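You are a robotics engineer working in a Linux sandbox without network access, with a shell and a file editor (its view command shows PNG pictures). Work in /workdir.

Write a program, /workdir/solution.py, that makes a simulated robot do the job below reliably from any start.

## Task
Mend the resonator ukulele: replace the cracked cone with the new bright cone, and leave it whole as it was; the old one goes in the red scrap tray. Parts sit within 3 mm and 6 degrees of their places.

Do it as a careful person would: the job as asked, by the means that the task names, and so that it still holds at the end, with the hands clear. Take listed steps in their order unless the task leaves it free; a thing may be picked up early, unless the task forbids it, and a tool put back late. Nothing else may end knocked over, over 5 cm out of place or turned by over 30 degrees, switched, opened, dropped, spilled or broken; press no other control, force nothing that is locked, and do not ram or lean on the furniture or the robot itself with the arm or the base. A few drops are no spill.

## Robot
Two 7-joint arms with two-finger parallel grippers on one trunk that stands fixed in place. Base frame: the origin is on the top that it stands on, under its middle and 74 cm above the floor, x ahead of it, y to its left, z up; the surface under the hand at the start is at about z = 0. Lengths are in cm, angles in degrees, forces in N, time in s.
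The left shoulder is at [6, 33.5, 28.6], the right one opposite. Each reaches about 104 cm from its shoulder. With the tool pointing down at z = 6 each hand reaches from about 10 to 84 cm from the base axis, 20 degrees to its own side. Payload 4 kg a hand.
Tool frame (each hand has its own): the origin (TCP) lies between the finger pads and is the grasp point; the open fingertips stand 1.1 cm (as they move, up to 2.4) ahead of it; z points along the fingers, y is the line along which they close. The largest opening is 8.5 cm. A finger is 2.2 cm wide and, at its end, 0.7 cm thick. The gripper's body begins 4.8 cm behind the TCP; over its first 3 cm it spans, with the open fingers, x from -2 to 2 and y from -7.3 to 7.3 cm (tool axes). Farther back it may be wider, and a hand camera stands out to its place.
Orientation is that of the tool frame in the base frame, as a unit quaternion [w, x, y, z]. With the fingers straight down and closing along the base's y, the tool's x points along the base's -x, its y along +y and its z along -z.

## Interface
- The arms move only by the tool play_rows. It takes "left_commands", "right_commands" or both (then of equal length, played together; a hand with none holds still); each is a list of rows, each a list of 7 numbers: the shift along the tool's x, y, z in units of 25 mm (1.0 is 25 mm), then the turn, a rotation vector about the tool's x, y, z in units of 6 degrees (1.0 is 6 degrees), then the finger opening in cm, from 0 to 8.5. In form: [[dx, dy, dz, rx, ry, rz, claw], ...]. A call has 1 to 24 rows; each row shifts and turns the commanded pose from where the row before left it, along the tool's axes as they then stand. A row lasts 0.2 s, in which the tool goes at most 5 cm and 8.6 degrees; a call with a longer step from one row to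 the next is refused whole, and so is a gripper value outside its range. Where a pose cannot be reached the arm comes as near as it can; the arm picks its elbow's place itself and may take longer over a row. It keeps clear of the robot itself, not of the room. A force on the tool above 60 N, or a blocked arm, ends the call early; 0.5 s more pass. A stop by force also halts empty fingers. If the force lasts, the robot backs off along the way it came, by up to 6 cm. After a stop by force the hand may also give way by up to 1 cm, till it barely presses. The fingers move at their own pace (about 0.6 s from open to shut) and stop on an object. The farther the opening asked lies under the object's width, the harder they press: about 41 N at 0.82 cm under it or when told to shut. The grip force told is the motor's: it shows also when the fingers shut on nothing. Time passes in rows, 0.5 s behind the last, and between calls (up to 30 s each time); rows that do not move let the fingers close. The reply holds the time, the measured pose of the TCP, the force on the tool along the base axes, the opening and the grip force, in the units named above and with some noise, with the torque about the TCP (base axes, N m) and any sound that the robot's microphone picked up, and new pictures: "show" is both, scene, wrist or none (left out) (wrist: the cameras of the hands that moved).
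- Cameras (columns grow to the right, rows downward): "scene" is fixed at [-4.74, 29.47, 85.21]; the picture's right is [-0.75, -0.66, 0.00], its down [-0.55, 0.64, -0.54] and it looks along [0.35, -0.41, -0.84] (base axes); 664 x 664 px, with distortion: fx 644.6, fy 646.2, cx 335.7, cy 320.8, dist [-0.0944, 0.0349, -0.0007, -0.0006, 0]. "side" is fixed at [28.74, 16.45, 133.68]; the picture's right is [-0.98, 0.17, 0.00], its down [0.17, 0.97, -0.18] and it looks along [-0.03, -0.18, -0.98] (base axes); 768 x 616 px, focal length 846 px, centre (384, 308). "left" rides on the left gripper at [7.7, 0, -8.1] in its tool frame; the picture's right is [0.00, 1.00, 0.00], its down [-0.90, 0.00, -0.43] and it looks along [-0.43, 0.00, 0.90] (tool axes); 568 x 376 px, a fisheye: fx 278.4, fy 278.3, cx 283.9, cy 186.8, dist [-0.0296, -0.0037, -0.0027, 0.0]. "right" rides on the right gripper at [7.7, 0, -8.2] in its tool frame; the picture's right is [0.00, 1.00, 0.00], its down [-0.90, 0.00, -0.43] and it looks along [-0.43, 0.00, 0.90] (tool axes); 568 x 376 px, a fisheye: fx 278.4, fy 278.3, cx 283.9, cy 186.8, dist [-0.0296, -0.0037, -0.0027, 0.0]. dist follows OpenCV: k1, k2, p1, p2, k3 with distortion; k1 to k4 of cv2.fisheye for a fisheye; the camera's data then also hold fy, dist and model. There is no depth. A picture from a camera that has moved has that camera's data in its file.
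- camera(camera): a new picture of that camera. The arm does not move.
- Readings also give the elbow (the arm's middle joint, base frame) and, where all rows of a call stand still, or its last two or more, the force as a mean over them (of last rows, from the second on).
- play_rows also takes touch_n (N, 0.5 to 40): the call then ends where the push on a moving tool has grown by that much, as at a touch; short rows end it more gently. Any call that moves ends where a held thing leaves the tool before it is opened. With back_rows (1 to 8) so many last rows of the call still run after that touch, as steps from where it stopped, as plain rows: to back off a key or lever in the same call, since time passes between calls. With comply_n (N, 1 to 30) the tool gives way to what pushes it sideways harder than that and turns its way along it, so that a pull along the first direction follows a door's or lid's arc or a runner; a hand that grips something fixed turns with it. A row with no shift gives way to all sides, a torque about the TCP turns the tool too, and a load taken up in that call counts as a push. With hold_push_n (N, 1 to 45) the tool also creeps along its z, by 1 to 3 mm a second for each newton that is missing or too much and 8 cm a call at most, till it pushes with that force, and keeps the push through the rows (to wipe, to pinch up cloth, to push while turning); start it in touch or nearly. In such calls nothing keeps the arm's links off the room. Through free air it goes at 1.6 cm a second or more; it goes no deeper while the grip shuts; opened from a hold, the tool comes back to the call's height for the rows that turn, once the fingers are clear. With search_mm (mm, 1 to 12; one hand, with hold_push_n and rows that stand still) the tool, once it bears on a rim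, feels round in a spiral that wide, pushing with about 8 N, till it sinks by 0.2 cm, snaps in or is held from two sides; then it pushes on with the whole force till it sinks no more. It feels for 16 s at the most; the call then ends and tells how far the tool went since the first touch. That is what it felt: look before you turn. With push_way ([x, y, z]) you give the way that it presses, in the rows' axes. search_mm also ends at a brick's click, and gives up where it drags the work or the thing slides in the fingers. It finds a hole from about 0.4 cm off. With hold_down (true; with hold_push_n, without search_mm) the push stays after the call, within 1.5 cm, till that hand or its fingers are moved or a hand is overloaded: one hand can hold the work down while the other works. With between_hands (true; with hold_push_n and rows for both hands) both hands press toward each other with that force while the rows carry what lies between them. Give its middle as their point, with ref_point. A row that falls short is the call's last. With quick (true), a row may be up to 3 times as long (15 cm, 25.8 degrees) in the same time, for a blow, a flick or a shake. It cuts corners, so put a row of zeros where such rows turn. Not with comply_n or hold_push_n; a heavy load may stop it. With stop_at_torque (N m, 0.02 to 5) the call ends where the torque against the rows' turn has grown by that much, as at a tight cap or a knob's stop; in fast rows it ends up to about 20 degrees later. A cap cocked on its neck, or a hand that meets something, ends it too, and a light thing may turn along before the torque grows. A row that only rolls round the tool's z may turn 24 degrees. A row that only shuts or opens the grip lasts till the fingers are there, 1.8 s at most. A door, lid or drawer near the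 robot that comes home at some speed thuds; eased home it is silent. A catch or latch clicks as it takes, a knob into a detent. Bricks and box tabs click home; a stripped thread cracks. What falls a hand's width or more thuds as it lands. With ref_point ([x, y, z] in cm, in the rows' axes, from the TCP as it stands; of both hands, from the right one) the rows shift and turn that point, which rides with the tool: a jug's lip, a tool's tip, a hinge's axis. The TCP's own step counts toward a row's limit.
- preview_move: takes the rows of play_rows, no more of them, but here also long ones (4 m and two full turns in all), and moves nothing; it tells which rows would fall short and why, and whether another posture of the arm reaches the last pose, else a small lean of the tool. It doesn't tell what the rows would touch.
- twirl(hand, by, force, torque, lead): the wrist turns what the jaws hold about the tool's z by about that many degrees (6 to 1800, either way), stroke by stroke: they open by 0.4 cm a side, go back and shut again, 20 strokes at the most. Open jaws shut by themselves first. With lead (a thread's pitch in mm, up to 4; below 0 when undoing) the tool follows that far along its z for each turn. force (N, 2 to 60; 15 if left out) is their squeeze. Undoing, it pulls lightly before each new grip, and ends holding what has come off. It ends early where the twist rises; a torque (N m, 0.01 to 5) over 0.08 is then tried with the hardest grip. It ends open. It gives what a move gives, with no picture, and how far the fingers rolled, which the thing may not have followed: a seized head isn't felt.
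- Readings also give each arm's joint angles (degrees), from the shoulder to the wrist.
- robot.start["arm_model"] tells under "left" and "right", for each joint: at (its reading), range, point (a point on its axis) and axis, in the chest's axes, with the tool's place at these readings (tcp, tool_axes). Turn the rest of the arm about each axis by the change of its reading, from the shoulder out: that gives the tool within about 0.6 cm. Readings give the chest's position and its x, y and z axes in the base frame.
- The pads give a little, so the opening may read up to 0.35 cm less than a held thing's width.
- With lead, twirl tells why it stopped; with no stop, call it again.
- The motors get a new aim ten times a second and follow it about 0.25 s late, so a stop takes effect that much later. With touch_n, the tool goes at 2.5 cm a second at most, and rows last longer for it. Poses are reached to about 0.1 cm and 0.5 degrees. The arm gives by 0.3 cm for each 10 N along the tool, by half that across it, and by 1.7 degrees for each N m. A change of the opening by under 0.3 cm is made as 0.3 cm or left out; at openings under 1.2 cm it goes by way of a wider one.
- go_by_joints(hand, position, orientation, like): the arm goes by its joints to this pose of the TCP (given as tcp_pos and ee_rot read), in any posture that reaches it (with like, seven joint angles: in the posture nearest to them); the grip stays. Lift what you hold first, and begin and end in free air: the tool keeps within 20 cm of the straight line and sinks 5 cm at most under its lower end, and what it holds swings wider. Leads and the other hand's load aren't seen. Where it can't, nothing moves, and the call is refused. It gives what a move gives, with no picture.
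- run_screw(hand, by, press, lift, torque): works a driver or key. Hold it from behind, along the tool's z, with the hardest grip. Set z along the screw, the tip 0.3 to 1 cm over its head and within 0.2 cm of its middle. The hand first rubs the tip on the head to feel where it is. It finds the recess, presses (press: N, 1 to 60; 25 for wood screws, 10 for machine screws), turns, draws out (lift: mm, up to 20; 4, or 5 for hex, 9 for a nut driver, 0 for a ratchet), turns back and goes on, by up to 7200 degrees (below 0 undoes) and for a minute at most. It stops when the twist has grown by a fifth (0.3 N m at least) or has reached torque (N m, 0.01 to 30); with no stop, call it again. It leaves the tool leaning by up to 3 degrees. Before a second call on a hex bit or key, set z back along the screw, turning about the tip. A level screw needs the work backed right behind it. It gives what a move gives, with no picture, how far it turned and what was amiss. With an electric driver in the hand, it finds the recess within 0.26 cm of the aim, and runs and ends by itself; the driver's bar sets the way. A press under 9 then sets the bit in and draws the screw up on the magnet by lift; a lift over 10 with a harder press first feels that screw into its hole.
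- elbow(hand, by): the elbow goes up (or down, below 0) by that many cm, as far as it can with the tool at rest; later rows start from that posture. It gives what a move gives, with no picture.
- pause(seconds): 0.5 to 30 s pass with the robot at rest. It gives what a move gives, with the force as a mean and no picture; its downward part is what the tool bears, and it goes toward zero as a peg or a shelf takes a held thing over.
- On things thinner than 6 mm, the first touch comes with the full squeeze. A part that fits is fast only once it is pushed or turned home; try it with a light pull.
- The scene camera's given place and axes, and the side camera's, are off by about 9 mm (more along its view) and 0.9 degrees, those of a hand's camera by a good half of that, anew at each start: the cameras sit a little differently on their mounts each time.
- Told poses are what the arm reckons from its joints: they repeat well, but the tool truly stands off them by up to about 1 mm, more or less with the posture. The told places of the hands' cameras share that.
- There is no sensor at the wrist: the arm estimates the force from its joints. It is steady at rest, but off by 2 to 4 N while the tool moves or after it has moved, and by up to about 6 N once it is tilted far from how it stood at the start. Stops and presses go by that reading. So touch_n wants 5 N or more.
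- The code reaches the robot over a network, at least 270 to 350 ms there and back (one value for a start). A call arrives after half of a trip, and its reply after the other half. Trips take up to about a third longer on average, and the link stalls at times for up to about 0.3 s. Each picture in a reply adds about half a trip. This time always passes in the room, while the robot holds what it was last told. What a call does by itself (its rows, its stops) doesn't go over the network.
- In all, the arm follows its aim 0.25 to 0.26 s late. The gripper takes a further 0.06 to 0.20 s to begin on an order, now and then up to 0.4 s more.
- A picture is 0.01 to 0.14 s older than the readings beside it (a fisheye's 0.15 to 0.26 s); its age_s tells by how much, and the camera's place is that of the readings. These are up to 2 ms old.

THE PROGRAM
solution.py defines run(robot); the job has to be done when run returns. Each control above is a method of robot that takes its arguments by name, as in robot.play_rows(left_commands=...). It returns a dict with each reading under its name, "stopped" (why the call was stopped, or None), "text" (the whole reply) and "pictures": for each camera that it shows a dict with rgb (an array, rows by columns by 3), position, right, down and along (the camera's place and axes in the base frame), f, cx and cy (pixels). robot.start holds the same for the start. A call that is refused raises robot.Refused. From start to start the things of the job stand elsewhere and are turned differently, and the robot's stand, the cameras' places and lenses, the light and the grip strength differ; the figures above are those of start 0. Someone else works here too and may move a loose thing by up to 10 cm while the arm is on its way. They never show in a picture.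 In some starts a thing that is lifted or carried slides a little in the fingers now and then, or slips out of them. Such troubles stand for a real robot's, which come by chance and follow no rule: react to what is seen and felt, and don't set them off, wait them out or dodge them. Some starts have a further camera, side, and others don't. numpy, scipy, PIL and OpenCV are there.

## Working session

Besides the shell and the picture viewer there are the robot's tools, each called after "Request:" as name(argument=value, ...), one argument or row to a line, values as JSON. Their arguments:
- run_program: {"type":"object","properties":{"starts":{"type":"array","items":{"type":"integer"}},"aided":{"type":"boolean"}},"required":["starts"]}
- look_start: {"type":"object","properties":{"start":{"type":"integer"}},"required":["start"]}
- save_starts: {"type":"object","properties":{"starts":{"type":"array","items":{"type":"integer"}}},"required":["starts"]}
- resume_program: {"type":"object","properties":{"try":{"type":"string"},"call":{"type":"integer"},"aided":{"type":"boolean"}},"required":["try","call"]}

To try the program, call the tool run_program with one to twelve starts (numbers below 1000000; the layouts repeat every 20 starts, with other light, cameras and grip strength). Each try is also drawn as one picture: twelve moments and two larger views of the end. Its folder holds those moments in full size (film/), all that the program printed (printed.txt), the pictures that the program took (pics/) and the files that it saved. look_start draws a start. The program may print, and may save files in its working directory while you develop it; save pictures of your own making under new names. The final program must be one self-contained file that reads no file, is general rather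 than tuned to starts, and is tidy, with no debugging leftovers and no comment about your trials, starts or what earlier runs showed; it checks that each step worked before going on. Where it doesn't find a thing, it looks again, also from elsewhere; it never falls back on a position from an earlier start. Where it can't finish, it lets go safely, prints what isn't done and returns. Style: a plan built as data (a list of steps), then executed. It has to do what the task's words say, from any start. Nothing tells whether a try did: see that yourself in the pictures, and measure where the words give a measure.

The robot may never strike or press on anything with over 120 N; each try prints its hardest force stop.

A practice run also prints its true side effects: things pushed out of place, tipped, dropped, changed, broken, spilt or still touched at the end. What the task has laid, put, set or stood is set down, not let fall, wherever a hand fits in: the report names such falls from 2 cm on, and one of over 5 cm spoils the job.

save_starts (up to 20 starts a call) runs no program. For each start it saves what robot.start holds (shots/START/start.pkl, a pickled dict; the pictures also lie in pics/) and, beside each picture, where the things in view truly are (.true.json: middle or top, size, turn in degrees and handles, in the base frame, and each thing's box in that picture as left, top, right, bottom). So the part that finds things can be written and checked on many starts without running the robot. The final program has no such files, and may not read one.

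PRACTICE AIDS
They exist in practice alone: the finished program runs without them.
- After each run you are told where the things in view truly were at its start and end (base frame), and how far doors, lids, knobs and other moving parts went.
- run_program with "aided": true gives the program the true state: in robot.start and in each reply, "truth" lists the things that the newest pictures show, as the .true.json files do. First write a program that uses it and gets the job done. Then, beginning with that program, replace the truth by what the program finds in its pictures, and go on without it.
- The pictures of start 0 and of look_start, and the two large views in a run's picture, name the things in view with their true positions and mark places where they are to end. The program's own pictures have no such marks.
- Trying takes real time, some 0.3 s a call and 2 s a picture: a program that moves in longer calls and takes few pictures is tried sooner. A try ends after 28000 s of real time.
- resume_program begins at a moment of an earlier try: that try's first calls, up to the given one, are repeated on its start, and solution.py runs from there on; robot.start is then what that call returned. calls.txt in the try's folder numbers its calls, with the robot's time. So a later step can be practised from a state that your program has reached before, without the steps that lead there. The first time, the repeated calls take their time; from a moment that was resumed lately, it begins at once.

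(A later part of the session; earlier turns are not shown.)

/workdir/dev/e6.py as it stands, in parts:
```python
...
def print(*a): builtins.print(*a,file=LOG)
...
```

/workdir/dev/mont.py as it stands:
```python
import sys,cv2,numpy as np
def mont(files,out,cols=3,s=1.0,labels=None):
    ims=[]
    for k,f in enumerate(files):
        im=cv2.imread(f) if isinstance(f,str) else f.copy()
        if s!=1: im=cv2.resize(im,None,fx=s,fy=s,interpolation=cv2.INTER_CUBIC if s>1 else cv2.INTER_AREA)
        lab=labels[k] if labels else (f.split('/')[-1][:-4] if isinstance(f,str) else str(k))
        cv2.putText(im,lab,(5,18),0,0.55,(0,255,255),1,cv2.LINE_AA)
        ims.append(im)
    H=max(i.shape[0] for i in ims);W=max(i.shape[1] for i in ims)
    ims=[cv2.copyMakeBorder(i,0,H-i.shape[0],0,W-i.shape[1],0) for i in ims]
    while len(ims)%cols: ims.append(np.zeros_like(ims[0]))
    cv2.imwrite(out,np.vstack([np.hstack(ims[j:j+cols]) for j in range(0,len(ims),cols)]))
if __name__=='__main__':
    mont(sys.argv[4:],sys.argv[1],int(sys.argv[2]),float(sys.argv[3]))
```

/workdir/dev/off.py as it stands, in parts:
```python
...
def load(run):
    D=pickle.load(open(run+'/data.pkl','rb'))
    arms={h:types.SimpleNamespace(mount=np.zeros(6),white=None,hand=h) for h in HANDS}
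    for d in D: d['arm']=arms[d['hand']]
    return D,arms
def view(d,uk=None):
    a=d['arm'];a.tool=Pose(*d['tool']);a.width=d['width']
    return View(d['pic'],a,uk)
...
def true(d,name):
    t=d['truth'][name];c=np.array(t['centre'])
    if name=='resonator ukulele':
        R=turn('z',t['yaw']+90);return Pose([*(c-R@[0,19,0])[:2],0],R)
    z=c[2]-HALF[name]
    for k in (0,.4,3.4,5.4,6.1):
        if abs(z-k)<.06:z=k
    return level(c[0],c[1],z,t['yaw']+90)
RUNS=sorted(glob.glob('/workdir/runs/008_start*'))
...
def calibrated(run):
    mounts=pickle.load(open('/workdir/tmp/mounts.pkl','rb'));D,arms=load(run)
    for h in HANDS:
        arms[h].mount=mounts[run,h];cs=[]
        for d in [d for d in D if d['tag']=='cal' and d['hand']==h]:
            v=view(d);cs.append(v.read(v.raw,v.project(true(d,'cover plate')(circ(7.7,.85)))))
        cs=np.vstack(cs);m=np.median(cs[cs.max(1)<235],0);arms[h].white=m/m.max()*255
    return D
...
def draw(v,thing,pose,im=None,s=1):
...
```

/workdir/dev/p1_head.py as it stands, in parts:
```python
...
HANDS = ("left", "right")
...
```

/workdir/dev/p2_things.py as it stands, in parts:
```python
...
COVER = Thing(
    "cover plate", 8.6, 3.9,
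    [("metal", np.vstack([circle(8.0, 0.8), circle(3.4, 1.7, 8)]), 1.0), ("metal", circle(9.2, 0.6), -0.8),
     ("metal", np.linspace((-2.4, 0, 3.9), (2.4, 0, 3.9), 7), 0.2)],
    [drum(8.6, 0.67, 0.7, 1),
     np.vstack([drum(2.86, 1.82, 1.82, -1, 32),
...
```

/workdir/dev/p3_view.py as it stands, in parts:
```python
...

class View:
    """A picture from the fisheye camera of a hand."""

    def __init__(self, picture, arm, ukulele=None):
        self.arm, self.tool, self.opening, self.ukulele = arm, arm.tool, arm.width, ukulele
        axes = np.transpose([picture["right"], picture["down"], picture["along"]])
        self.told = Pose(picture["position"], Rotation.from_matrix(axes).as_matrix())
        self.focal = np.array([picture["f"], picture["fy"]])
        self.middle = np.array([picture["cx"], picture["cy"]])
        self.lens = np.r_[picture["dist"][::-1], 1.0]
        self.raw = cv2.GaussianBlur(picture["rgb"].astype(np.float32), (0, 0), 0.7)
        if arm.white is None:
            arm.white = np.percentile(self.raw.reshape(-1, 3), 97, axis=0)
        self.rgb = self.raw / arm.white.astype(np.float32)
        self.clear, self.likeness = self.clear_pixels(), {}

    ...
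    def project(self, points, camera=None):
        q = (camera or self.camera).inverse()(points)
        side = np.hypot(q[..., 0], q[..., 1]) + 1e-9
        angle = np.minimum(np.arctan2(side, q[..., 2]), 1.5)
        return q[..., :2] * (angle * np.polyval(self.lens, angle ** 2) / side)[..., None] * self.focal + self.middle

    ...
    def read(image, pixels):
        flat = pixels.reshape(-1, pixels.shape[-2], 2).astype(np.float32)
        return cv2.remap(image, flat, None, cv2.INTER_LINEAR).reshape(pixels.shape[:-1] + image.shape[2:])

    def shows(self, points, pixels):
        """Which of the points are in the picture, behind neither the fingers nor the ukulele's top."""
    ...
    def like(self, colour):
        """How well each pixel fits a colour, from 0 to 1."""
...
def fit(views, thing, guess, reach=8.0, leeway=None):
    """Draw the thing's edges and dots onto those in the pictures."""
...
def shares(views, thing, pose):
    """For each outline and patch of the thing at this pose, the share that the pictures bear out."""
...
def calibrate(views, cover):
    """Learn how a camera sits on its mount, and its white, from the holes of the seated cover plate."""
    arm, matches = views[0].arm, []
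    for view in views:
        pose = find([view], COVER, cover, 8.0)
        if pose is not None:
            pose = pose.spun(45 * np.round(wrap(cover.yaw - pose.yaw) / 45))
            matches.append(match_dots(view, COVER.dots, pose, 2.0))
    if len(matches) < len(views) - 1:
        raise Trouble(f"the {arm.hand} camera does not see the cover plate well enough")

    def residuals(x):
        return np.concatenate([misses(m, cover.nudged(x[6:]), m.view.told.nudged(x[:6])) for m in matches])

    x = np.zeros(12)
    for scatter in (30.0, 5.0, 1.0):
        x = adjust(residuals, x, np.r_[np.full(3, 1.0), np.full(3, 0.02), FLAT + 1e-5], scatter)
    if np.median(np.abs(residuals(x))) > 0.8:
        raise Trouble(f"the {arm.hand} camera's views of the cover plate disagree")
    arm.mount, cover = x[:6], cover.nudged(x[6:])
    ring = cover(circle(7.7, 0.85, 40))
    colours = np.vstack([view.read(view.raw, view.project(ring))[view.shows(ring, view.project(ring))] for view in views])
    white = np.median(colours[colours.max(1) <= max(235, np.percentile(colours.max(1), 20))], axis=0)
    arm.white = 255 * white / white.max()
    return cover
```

View /workdir/tmp/a.png

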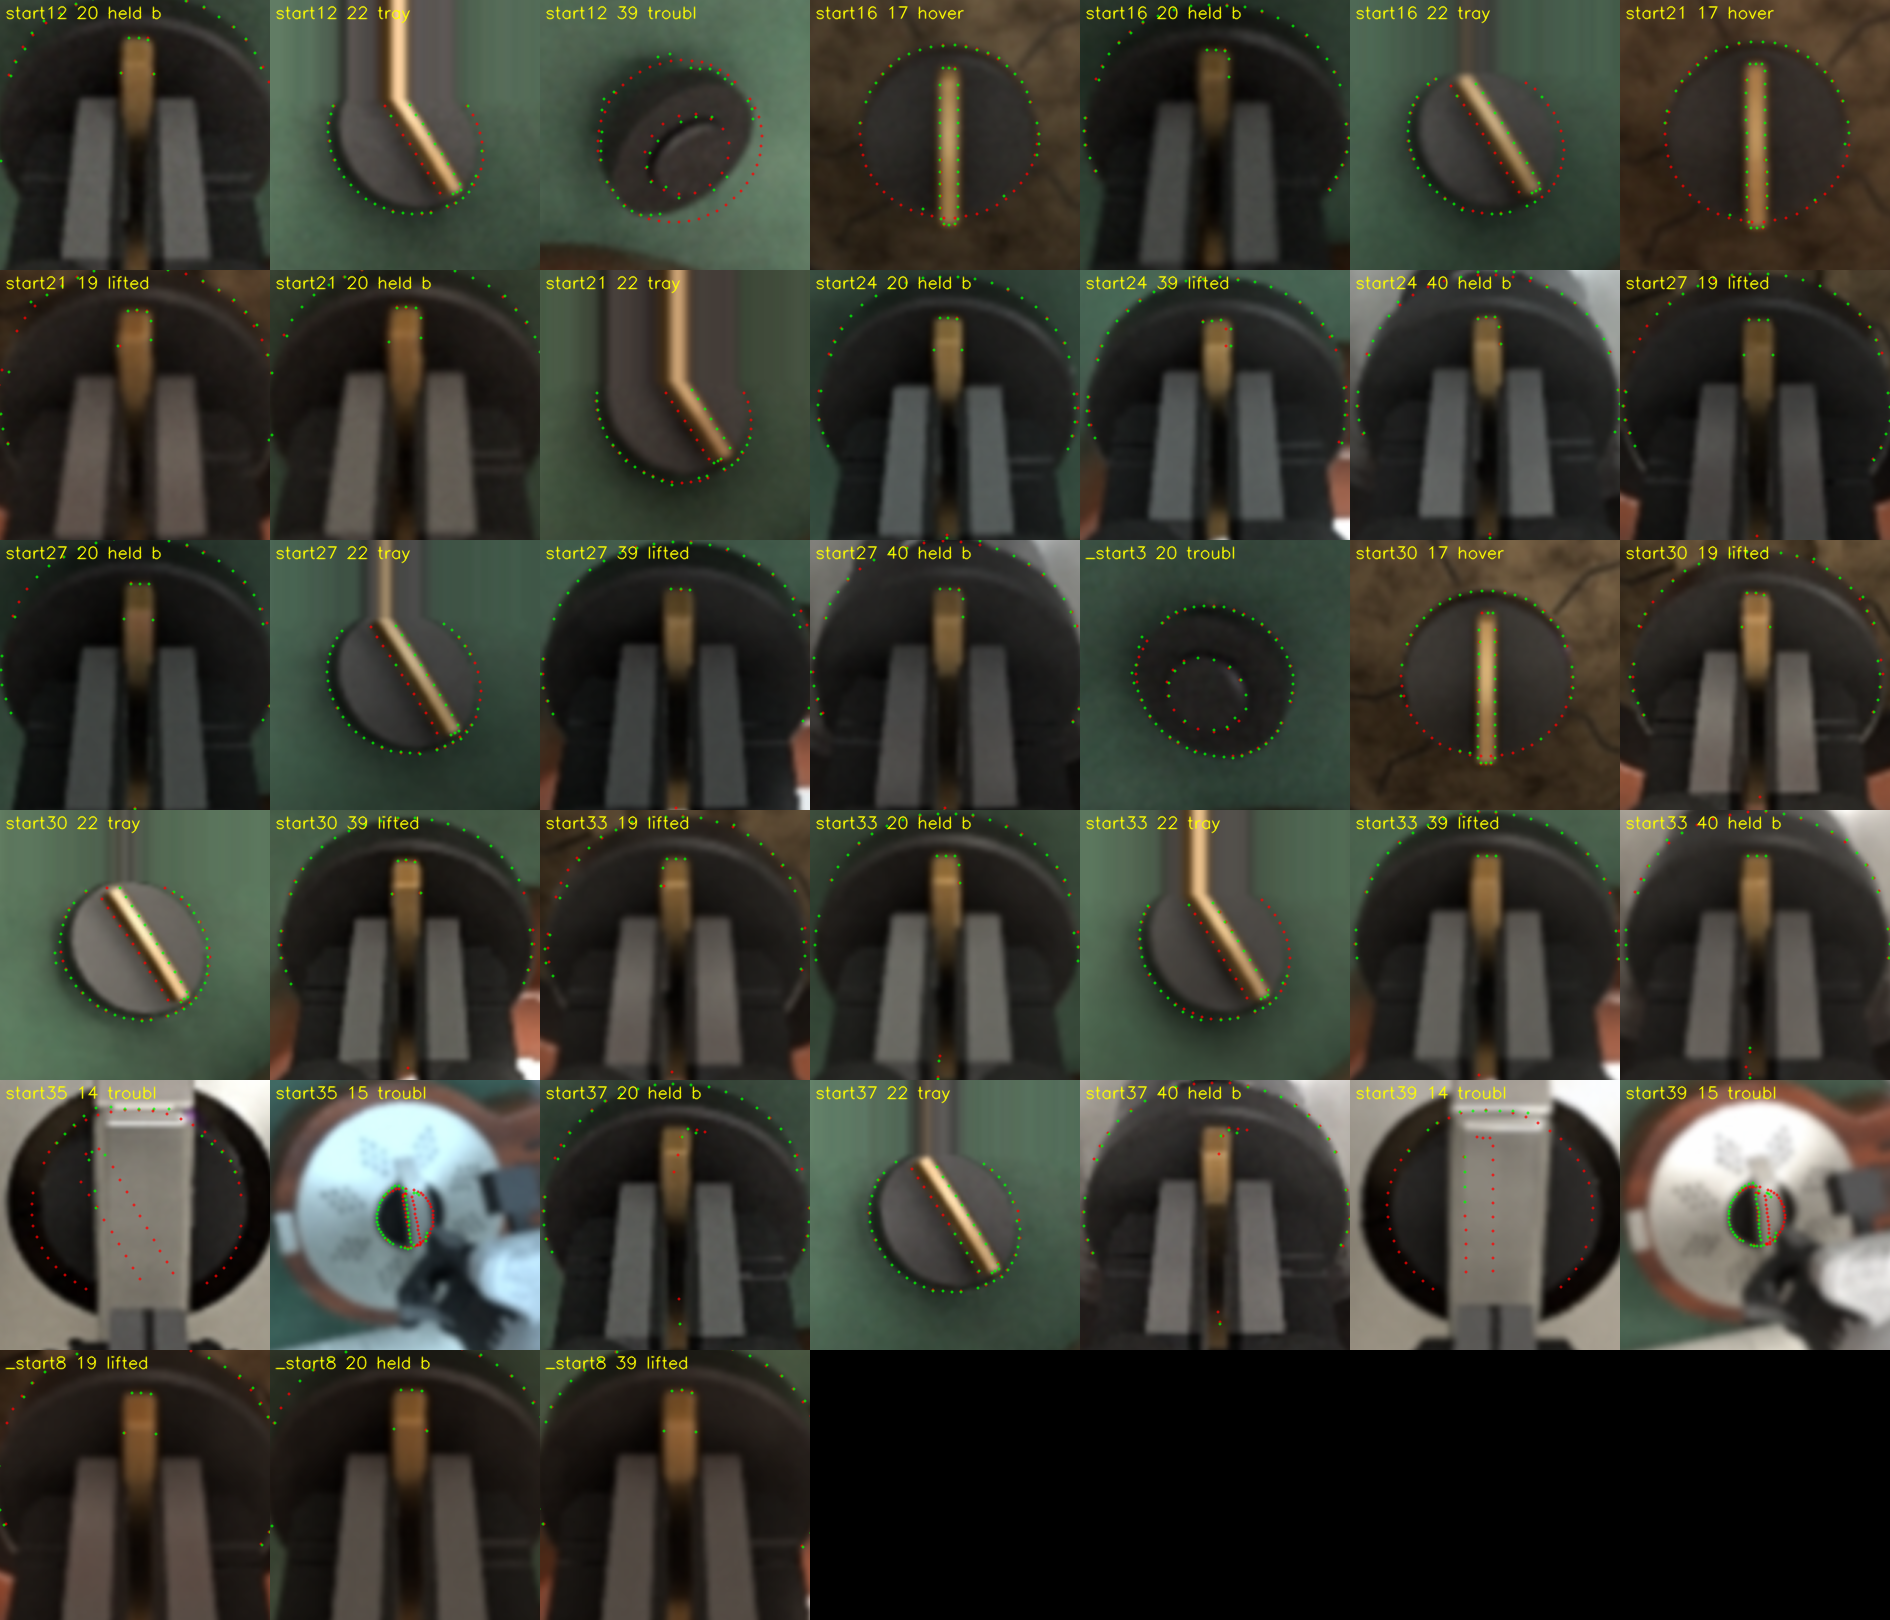

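```bash
cd /workdir && cat > tmp/t11.py <<'E'
exec(open('dev/off.py').read())
ims=[]
for run in RUNS:
    D,arms=load(run);Dc=calibrated(run)
    for h in HANDS:
        k=[k for k,d in enumerate(D) if d['hand']==h and d['tag']=='survey'][-1];d=D[k]
        v=view(d);T=true(d,'cover plate');F=fit([v],COVER,T,12.)
        print(run[-7:],h,arms[h].white,Dc[k]['arm'].white,shares([v],COVER,F),F.p-T.p)
        if '30' in run[-3:]: ims+= [draw(v,COVER,F),cv2.cvtColor((v.like('metal')*255).astype(np.uint8),8)]
mont(ims,'tmp/a.png',2,1)
E
python3 tmp/t11.py
```

```text
start12 left [254.44 254.17 252.7 ] [255.   238.3  214.04] [0.98 0.85 0.74 0.48 1.   0.52] [-0.45 -0.14  0.04]
start12 right [254.59 254.67 254.59] [253.33 255.   236.38] [0.98 0.85 0.68 0.96 0.95 1.  ] [ 0.12 -0.44  0.72]
start16 left [233.71 230.72 217.27] [255.   244.75 220.59] [0.98 0.88 0.61 0.93 0.97 1.  ] [ 0.38 -0.39 -0.19]
start16 right [241.97 234.46 220.36] [255.   238.64 213.04] [0.98 0.85 0.71 0.95 0.96 1.  ] [ 0.62 -0.39  0.01]
start21 left [226.92 207.88 189.41] [255.   227.14 196.44] [0.98 0.85 0.73 0.93 0.97 1.  ] [-0.8  -0.44  0.09]
start21 right [178.6  184.58 179.25] [255.   254.86 235.9 ] [0.98 0.87 0.74 0.97 0.97 1.  ] [-0.04 -0.07  1.21]
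start24 left [238.5  243.46 238.  ] [253.48 255.   235.55] [0.98 0.8  0.77 0.95 0.97 1.  ] [ 0.08 -0.67 -0.56]
start24 right [250.37 244.83 232.46] [255.   243.73 217.37] [0.98 0.83 0.7  0.96 0.95 1.  ] [-0.12 -0.3   0.33]
start27 left [204.68 206.06 198.82] [255.   249.43 228.68] [0.98 0.75 0.79 0.94 0.97 1.  ] [ 0.34 -0.03  0.21]
start27 right [254.72 254.78 254.55] [255.   251.01 228.88] [0.98 0.85 0.71 0.87 0.98 1.  ] [-0.48 -0.19 -0.95]
_start3 left [224.7  224.25 217.9 ] [255.   248.62 231.22] [0.98 0.85 0.73 0.96 0.96 1.  ] [ 0.   -0.2  -1.24]
_start3 right [239.34 233.87 224.34] [255.   243.77 224.16] [0.98 0.83 0.81 0.98 0.96 1.  ] [-0.62 -0.51 -0.57]
start30 left [254.7  254.45 243.77] [255.   240.22 211.9 ] [0.98 0.87 0.99 0.69 1.   0.76] [ 0.37 -0.29 -1.06]
start30 right [254.75 254.59 247.63] [255.   235.18 199.81] [0.98 0.82 0.82 0.29 1.   0.04] [ 1.03 -0.28 -0.3 ]
start33 left [236.43 230.36 216.25] [255.   240.41 211.77] [0.98 0.83 0.7  0.89 0.99 1.  ] [-0.16 -0.22 -0.65]
start33 right [254.83 254.6  238.4 ] [255.   234.05 199.  ] [0.98 0.87 0.83 0.47 1.   0.47] [-0.68 -0.09  0.19]
start35 left [252.07 249.21 238.  ] [255.   245.96 224.94] [0.98 0.83 0.84 0.98 0.96 1.  ] [ 0.53  0.04 -0.23]
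start35 right [215.21 254.23 254.8 ] [212.81 248.47 255.  ] [0.98 0.83 0.67 1.   0.93 1.  ] [-0.56 -0.2   0.88]
start37 left [253.9  250.92 243.65] [255.   240.95 220.11] [0.98 0.82 0.87 0.89 0.99 1.  ] [ 0.33 -0.24 -0.25]
start37 right [242.27 244.3  236.32] [255.   250.05 228.66] [0.98 0.85 0.95 0.93 0.96 1.  ] [ 0.19 -0.26  0.26]
start39 left [240.89 237.6  228.95] [255.   244.76 224.39] [0.98 0.82 0.72 0.94 0.96 1.  ] [ 0.23 -0.22 -0.28]
start39 right [249.46 244.87 233.33] [255.   242.61 222.83] [0.98 0.83 0.57 0.96 0.96 1.  ] [ 0.06 -1.18  0.47]
_start8 left [239.44 212.92 190.43] [255.   218.75 185.  ] [0.98 0.83 0.75 0.91 0.96 1.  ] [-0.09 -0.1   1.06]
_start8 right [242.11 238.78 230.56] [255.   241.43 218.5 ] [0.98 0.82 0.78 0.91 0.97 1.  ] [-0.64 -0.11  0.65]
```

View /workdir/tmp/a.png

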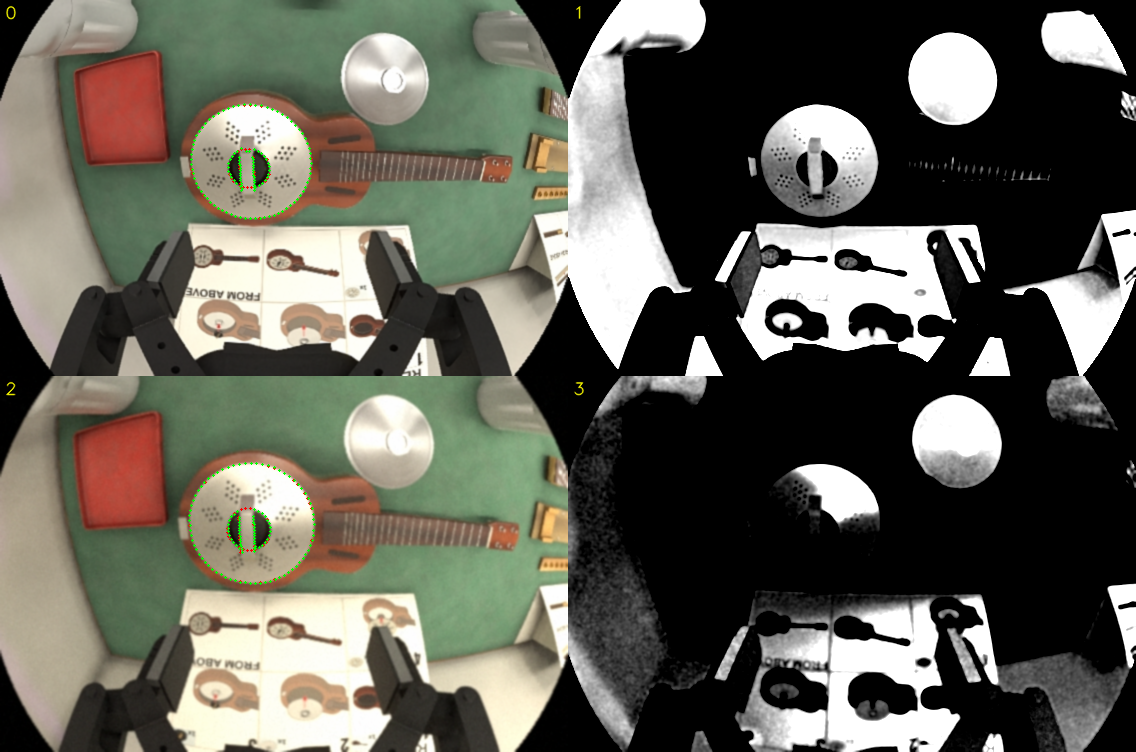

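```bash
cd /workdir && python3 - <<'E'
s=open('dev/p3_view.py').read()
s=s.replace('''            arm.white = np.percentile(self.raw.reshape(-1, 3), 97, axis=0)
''','''            arm.white = white_of(self.raw.reshape(-1, 3), 12)
''')
s=s.replace('''class View:''','''def white_of(colours, percent):
    """The hue of the palest few percent of the colours that are not overexposed."""
    colours = colours[colours.max(1) <= max(238, np.percentile(colours.max(1), 20))]
    white = np.median(colours[colours.min(1) >= np.percentile(colours.min(1), 100 - percent)], axis=0)
    return 255 * white / white.max()


class View:''')
s=s.replace('''    colours = np.vstack([view.read(view.raw, view.project(ring))[view.shows(ring, view.project(ring))] for view in views])
    white = np.median(colours[colours.max(1) <= max(235, np.percentile(colours.max(1), 20))], axis=0)
    arm.white = 255 * white / white.max()
''','''    pixels = [view.project(ring) for view in views]
    arm.white = white_of(np.vstack([v.read(v.raw, p)[v.shows(ring, p)] for v, p in zip(views, pixels)]), 100)
''')
open('dev/p3_view.py','w').write(s)
E
python3 tmp/t11.py | cut -c1-130; python3 tmp/t10.py | tail -32
```

```text
start12 left [255.   239.6  225.72] [255.   238.3  214.04] [0.98 0.85 0.77 0.99 0.96 1.  ] [-0.45 -0.14  0.04]
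start12 right [252.31 255.   251.76] [253.33 255.   236.38] [0.98 0.85 0.68 0.99 0.95 1.  ] [ 0.12 -0.44  0.72]
start16 left [255.   249.65 233.41] [255.   244.75 220.59] [0.98 0.88 0.62 0.97 0.96 1.  ] [ 0.39 -0.39 -0.19]
start16 right [255.   244.17 225.84] [255.   238.64 213.04] [0.98 0.85 0.71 0.99 0.94 1.  ] [ 0.62 -0.39  0.01]
start21 left [255.   233.41 212.13] [255.   227.14 196.44] [0.98 0.85 0.73 0.94 0.97 1.  ] [-0.8  -0.44  0.09]
start21 right [246.68 255.   247.1 ] [255.   254.86 235.9 ] [0.98 0.87 0.61 0.97 0.97 1.  ] [-0.04 -0.07  1.21]
start24 left [253.76 255.   250.43] [253.48 255.   235.55] [0.98 0.82 0.74 0.96 0.97 1.  ] [ 0.08 -0.67 -0.56]
start24 right [255.   243.7  233.13] [255.   243.73 217.37] [0.98 0.83 0.7  0.97 0.94 1.  ] [-0.12 -0.3   0.33]
start27 left [254.61 255.   244.64] [255.   249.43 228.68] [0.98 0.75 0.75 0.97 0.96 1.  ] [ 0.35 -0.03  0.21]
start27 right [255.   248.93 242.02] [255.   251.01 228.88] [0.98 0.85 0.71 1.   0.95 1.  ] [-0.48 -0.19 -0.96]
_start3 left [255.   253.91 245.34] [255.   248.62 231.22] [0.98 0.85 0.71 0.97 0.95 1.  ] [ 0.   -0.2  -1.24]
_start3 right [255.   247.28 234.26] [255.   243.77 224.16] [0.98 0.83 0.81 1.   0.94 1.  ] [-0.62 -0.51 -0.57]
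start30 left [255.   243.32 227.06] [255.   240.22 211.9 ] [0.98 0.87 0.99 0.99 0.95 1.  ] [ 0.37 -0.29 -1.06]
start30 right [255.   240.38 212.5 ] [255.   235.18 199.81] [0.98 0.82 0.81 0.99 0.93 1.  ] [ 1.03 -0.28 -0.3 ]
start33 left [255.   245.12 226.45] [255.   240.41 211.77] [0.98 0.83 0.7  0.98 0.97 1.  ] [-0.16 -0.22 -0.65]
start33 right [255.   235.26 211.63] [255.   234.05 199.  ] [0.98 0.87 0.83 0.99 0.96 1.  ] [-0.68 -0.09  0.19]
start35 left [255.   246.53 240.15] [255.   245.96 224.94] [0.98 0.83 0.84 0.96 0.96 1.  ] [ 0.53  0.04 -0.23]
start35 right [204.75 235.13 255.  ] [212.81 248.47 255.  ] [0.98 0.82 0.67 0.98 0.94 1.  ] [-0.56 -0.2   0.88]
start37 left [255.   241.52 233.13] [255.   240.95 220.11] [0.98 0.82 0.87 0.99 0.96 1.  ] [ 0.33 -0.24 -0.25]
start37 right [255.   253.84 239.93] [255.   250.05 228.66] [0.98 0.85 0.95 1.   0.94 1.  ] [ 0.19 -0.26  0.26]
start39 left [255.   247.35 234.79] [255.   244.76 224.39] [0.98 0.82 0.68 0.99 0.94 1.  ] [ 0.23 -0.22 -0.28]
start39 right [255.   248.38 234.17] [255.   242.61 222.83] [0.98 0.82 0.57 0.99 0.95 1.  ] [ 0.06 -1.19  0.47]
_start8 left [255.   223.55 196.81] [255.   218.75 185.  ] [0.98 0.83 0.75 0.99 0.94 1.  ] [-0.09 -0.1   1.06]
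_start8 right [255.   246.71 231.67] [255.   241.43 218.5 ] [0.98 0.82 0.78 1.   0.94 1.  ] [-0.64 -0.11  0.65]
    spot cover plate 7.5 [-21.75   2.48   0.  ]
    spot biscuit 3.9 [-11.75  -9.52   0.  ]
start30 right [30.83 -9.78  5.1 ] 0 -> [ 0.01 -0.09  0.  ] -0.1 [ 0.01  0.01  0.    0.02 -0.02  0.01] [255.   235.38 198.13] 2.2
start30 left [30.17 -9.79  4.34] 0 -> [-0.01 -0.03 -0.  ] 0.2 [ 0.01  0.03 -0.    0.03 -0.05 -0.07] [255.   241.21 211.77] 3.9
    [29.87 -9.6  -0.  ] 0.2 [ 0.16 -0.24  0.  ] [-0.03 -0.16  0.06] 6.8
    spot cover plate 9.3 [16.13 43.6   0.  ]
    spot biscuit 3.2 [-15.87  -2.4    0.  ]
start33 right [39.12 -9.59  5.59] 0 -> [ 0.03  0.   -0.  ] -0.1 [-0.01 -0.   -0.   -0.01  0.02  0.  ] [255.   236.64 201.68] 1.6
start33 left [39.64 -9.72  4.75] 0 -> [ 0.    0.06 -0.  ] 0.0 [-0.    0.   -0.    0.02 -0.   -0.01] [255.   239.73 211.43] 2.8
    [39.75 -9.48 -0.  ] 0.0 [ 0.02 -0.14 -0.  ] [-0.12 -0.01  0.1 ] 5.6
    spot cover plate 7.4 [-21.75   3.48   0.  ]
    spot biscuit 3.2 [-13.75  -8.52   0.  ]
start35 right [39.24 -4.7   6.28] 0 -> [ 0.02 -0.02 -0.  ] -0.1 [ 0.   -0.   -0.   -0.   -0.   -0.01] [210.12 246.48 255.  ] 1.2
start35 left [40.33 -4.46  5.17] 0 -> [ 0.03  0.   -0.  ] 0.2 [-0.01  0.01 -0.    0.02  0.03  0.  ] [255.   246.69 225.8 ] 2.6
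    [39.89 -4.45 -0.  ] 0.2 [ 0.18 -0.05 -0.  ] [-0.09 -0.03  0.  ] 5.9
    spot cover plate 6.4 [-21.89   2.45   0.  ]
    spot biscuit 3.9 [-11.89  -9.55   0.  ]
start37 right [39.99 -4.76  5.66] 0 -> [-0.02 -0.05  0.  ] -0.0 [-0.    0.   -0.    0.    0.01 -0.  ] [255.   248.19 226.78] 1.4
start37 left [40.13 -4.74  5.15] 0 -> [ 0.   -0.07  0.  ] 0.2 [-0.   -0.   -0.   -0.01  0.   -0.01] [255.   242.45 221.67] 2.7
    [39.95 -4.53 -0.  ] 0.2 [ 0.26 -0.16 -0.  ] [ 0.01 -0.08 -0.09] 5.6
    spot cover plate 6.6 [-19.95   4.53   0.  ]
    spot biscuit 3.8 [-11.95  -9.47   0.  ]
start39 right [39.86 -5.69  5.87] -1 -> [0.02 0.01 0.  ] -0.2 [ 0.  0. -0.  0. -0. -0.] [255.   244.71 224.11] 2.3
start39 left [40.03 -4.72  5.12] 0 -> [-0.01  0.06 -0.  ] 0.2 [-0.    0.   -0.    0.01  0.01 -0.  ] [255.   244.32 225.5 ] 4.2
    [39.86 -4.45 -0.  ] 0.2 [ 0.21 -0.12 -0.  ] [-0.06 -0.04  0.03] 8.0
    spot cover plate 7.4 [-21.86   2.45   0.  ]
    spot biscuit 3.8 [  6.14 -15.55   0.  ]
_start8 right [39.16 -4.61  6.05] -1 -> [-0.02  0.02  0.  ] -0.1 [-0.    0.   -0.    0.    0.01  0.  ] [255.   242.15 220.09] 1.7
_start8 left [39.71 -4.6   6.46] 0 -> [-0.07 -0.    0.  ] 0.2 [-0.   -0.   -0.   -0.   -0.    0.01] [255.   218.83 185.44] 3.7
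    [39.81 -4.53 -0.  ] 0.1 [ 0.12 -0.16 -0.  ] [-0.05 -0.1  -0.09] 7.6
    spot cover plate 7.9 [-21.81   4.53   0.  ]
    spot biscuit 3.4 [-13.81  -7.47   0.  ]
```

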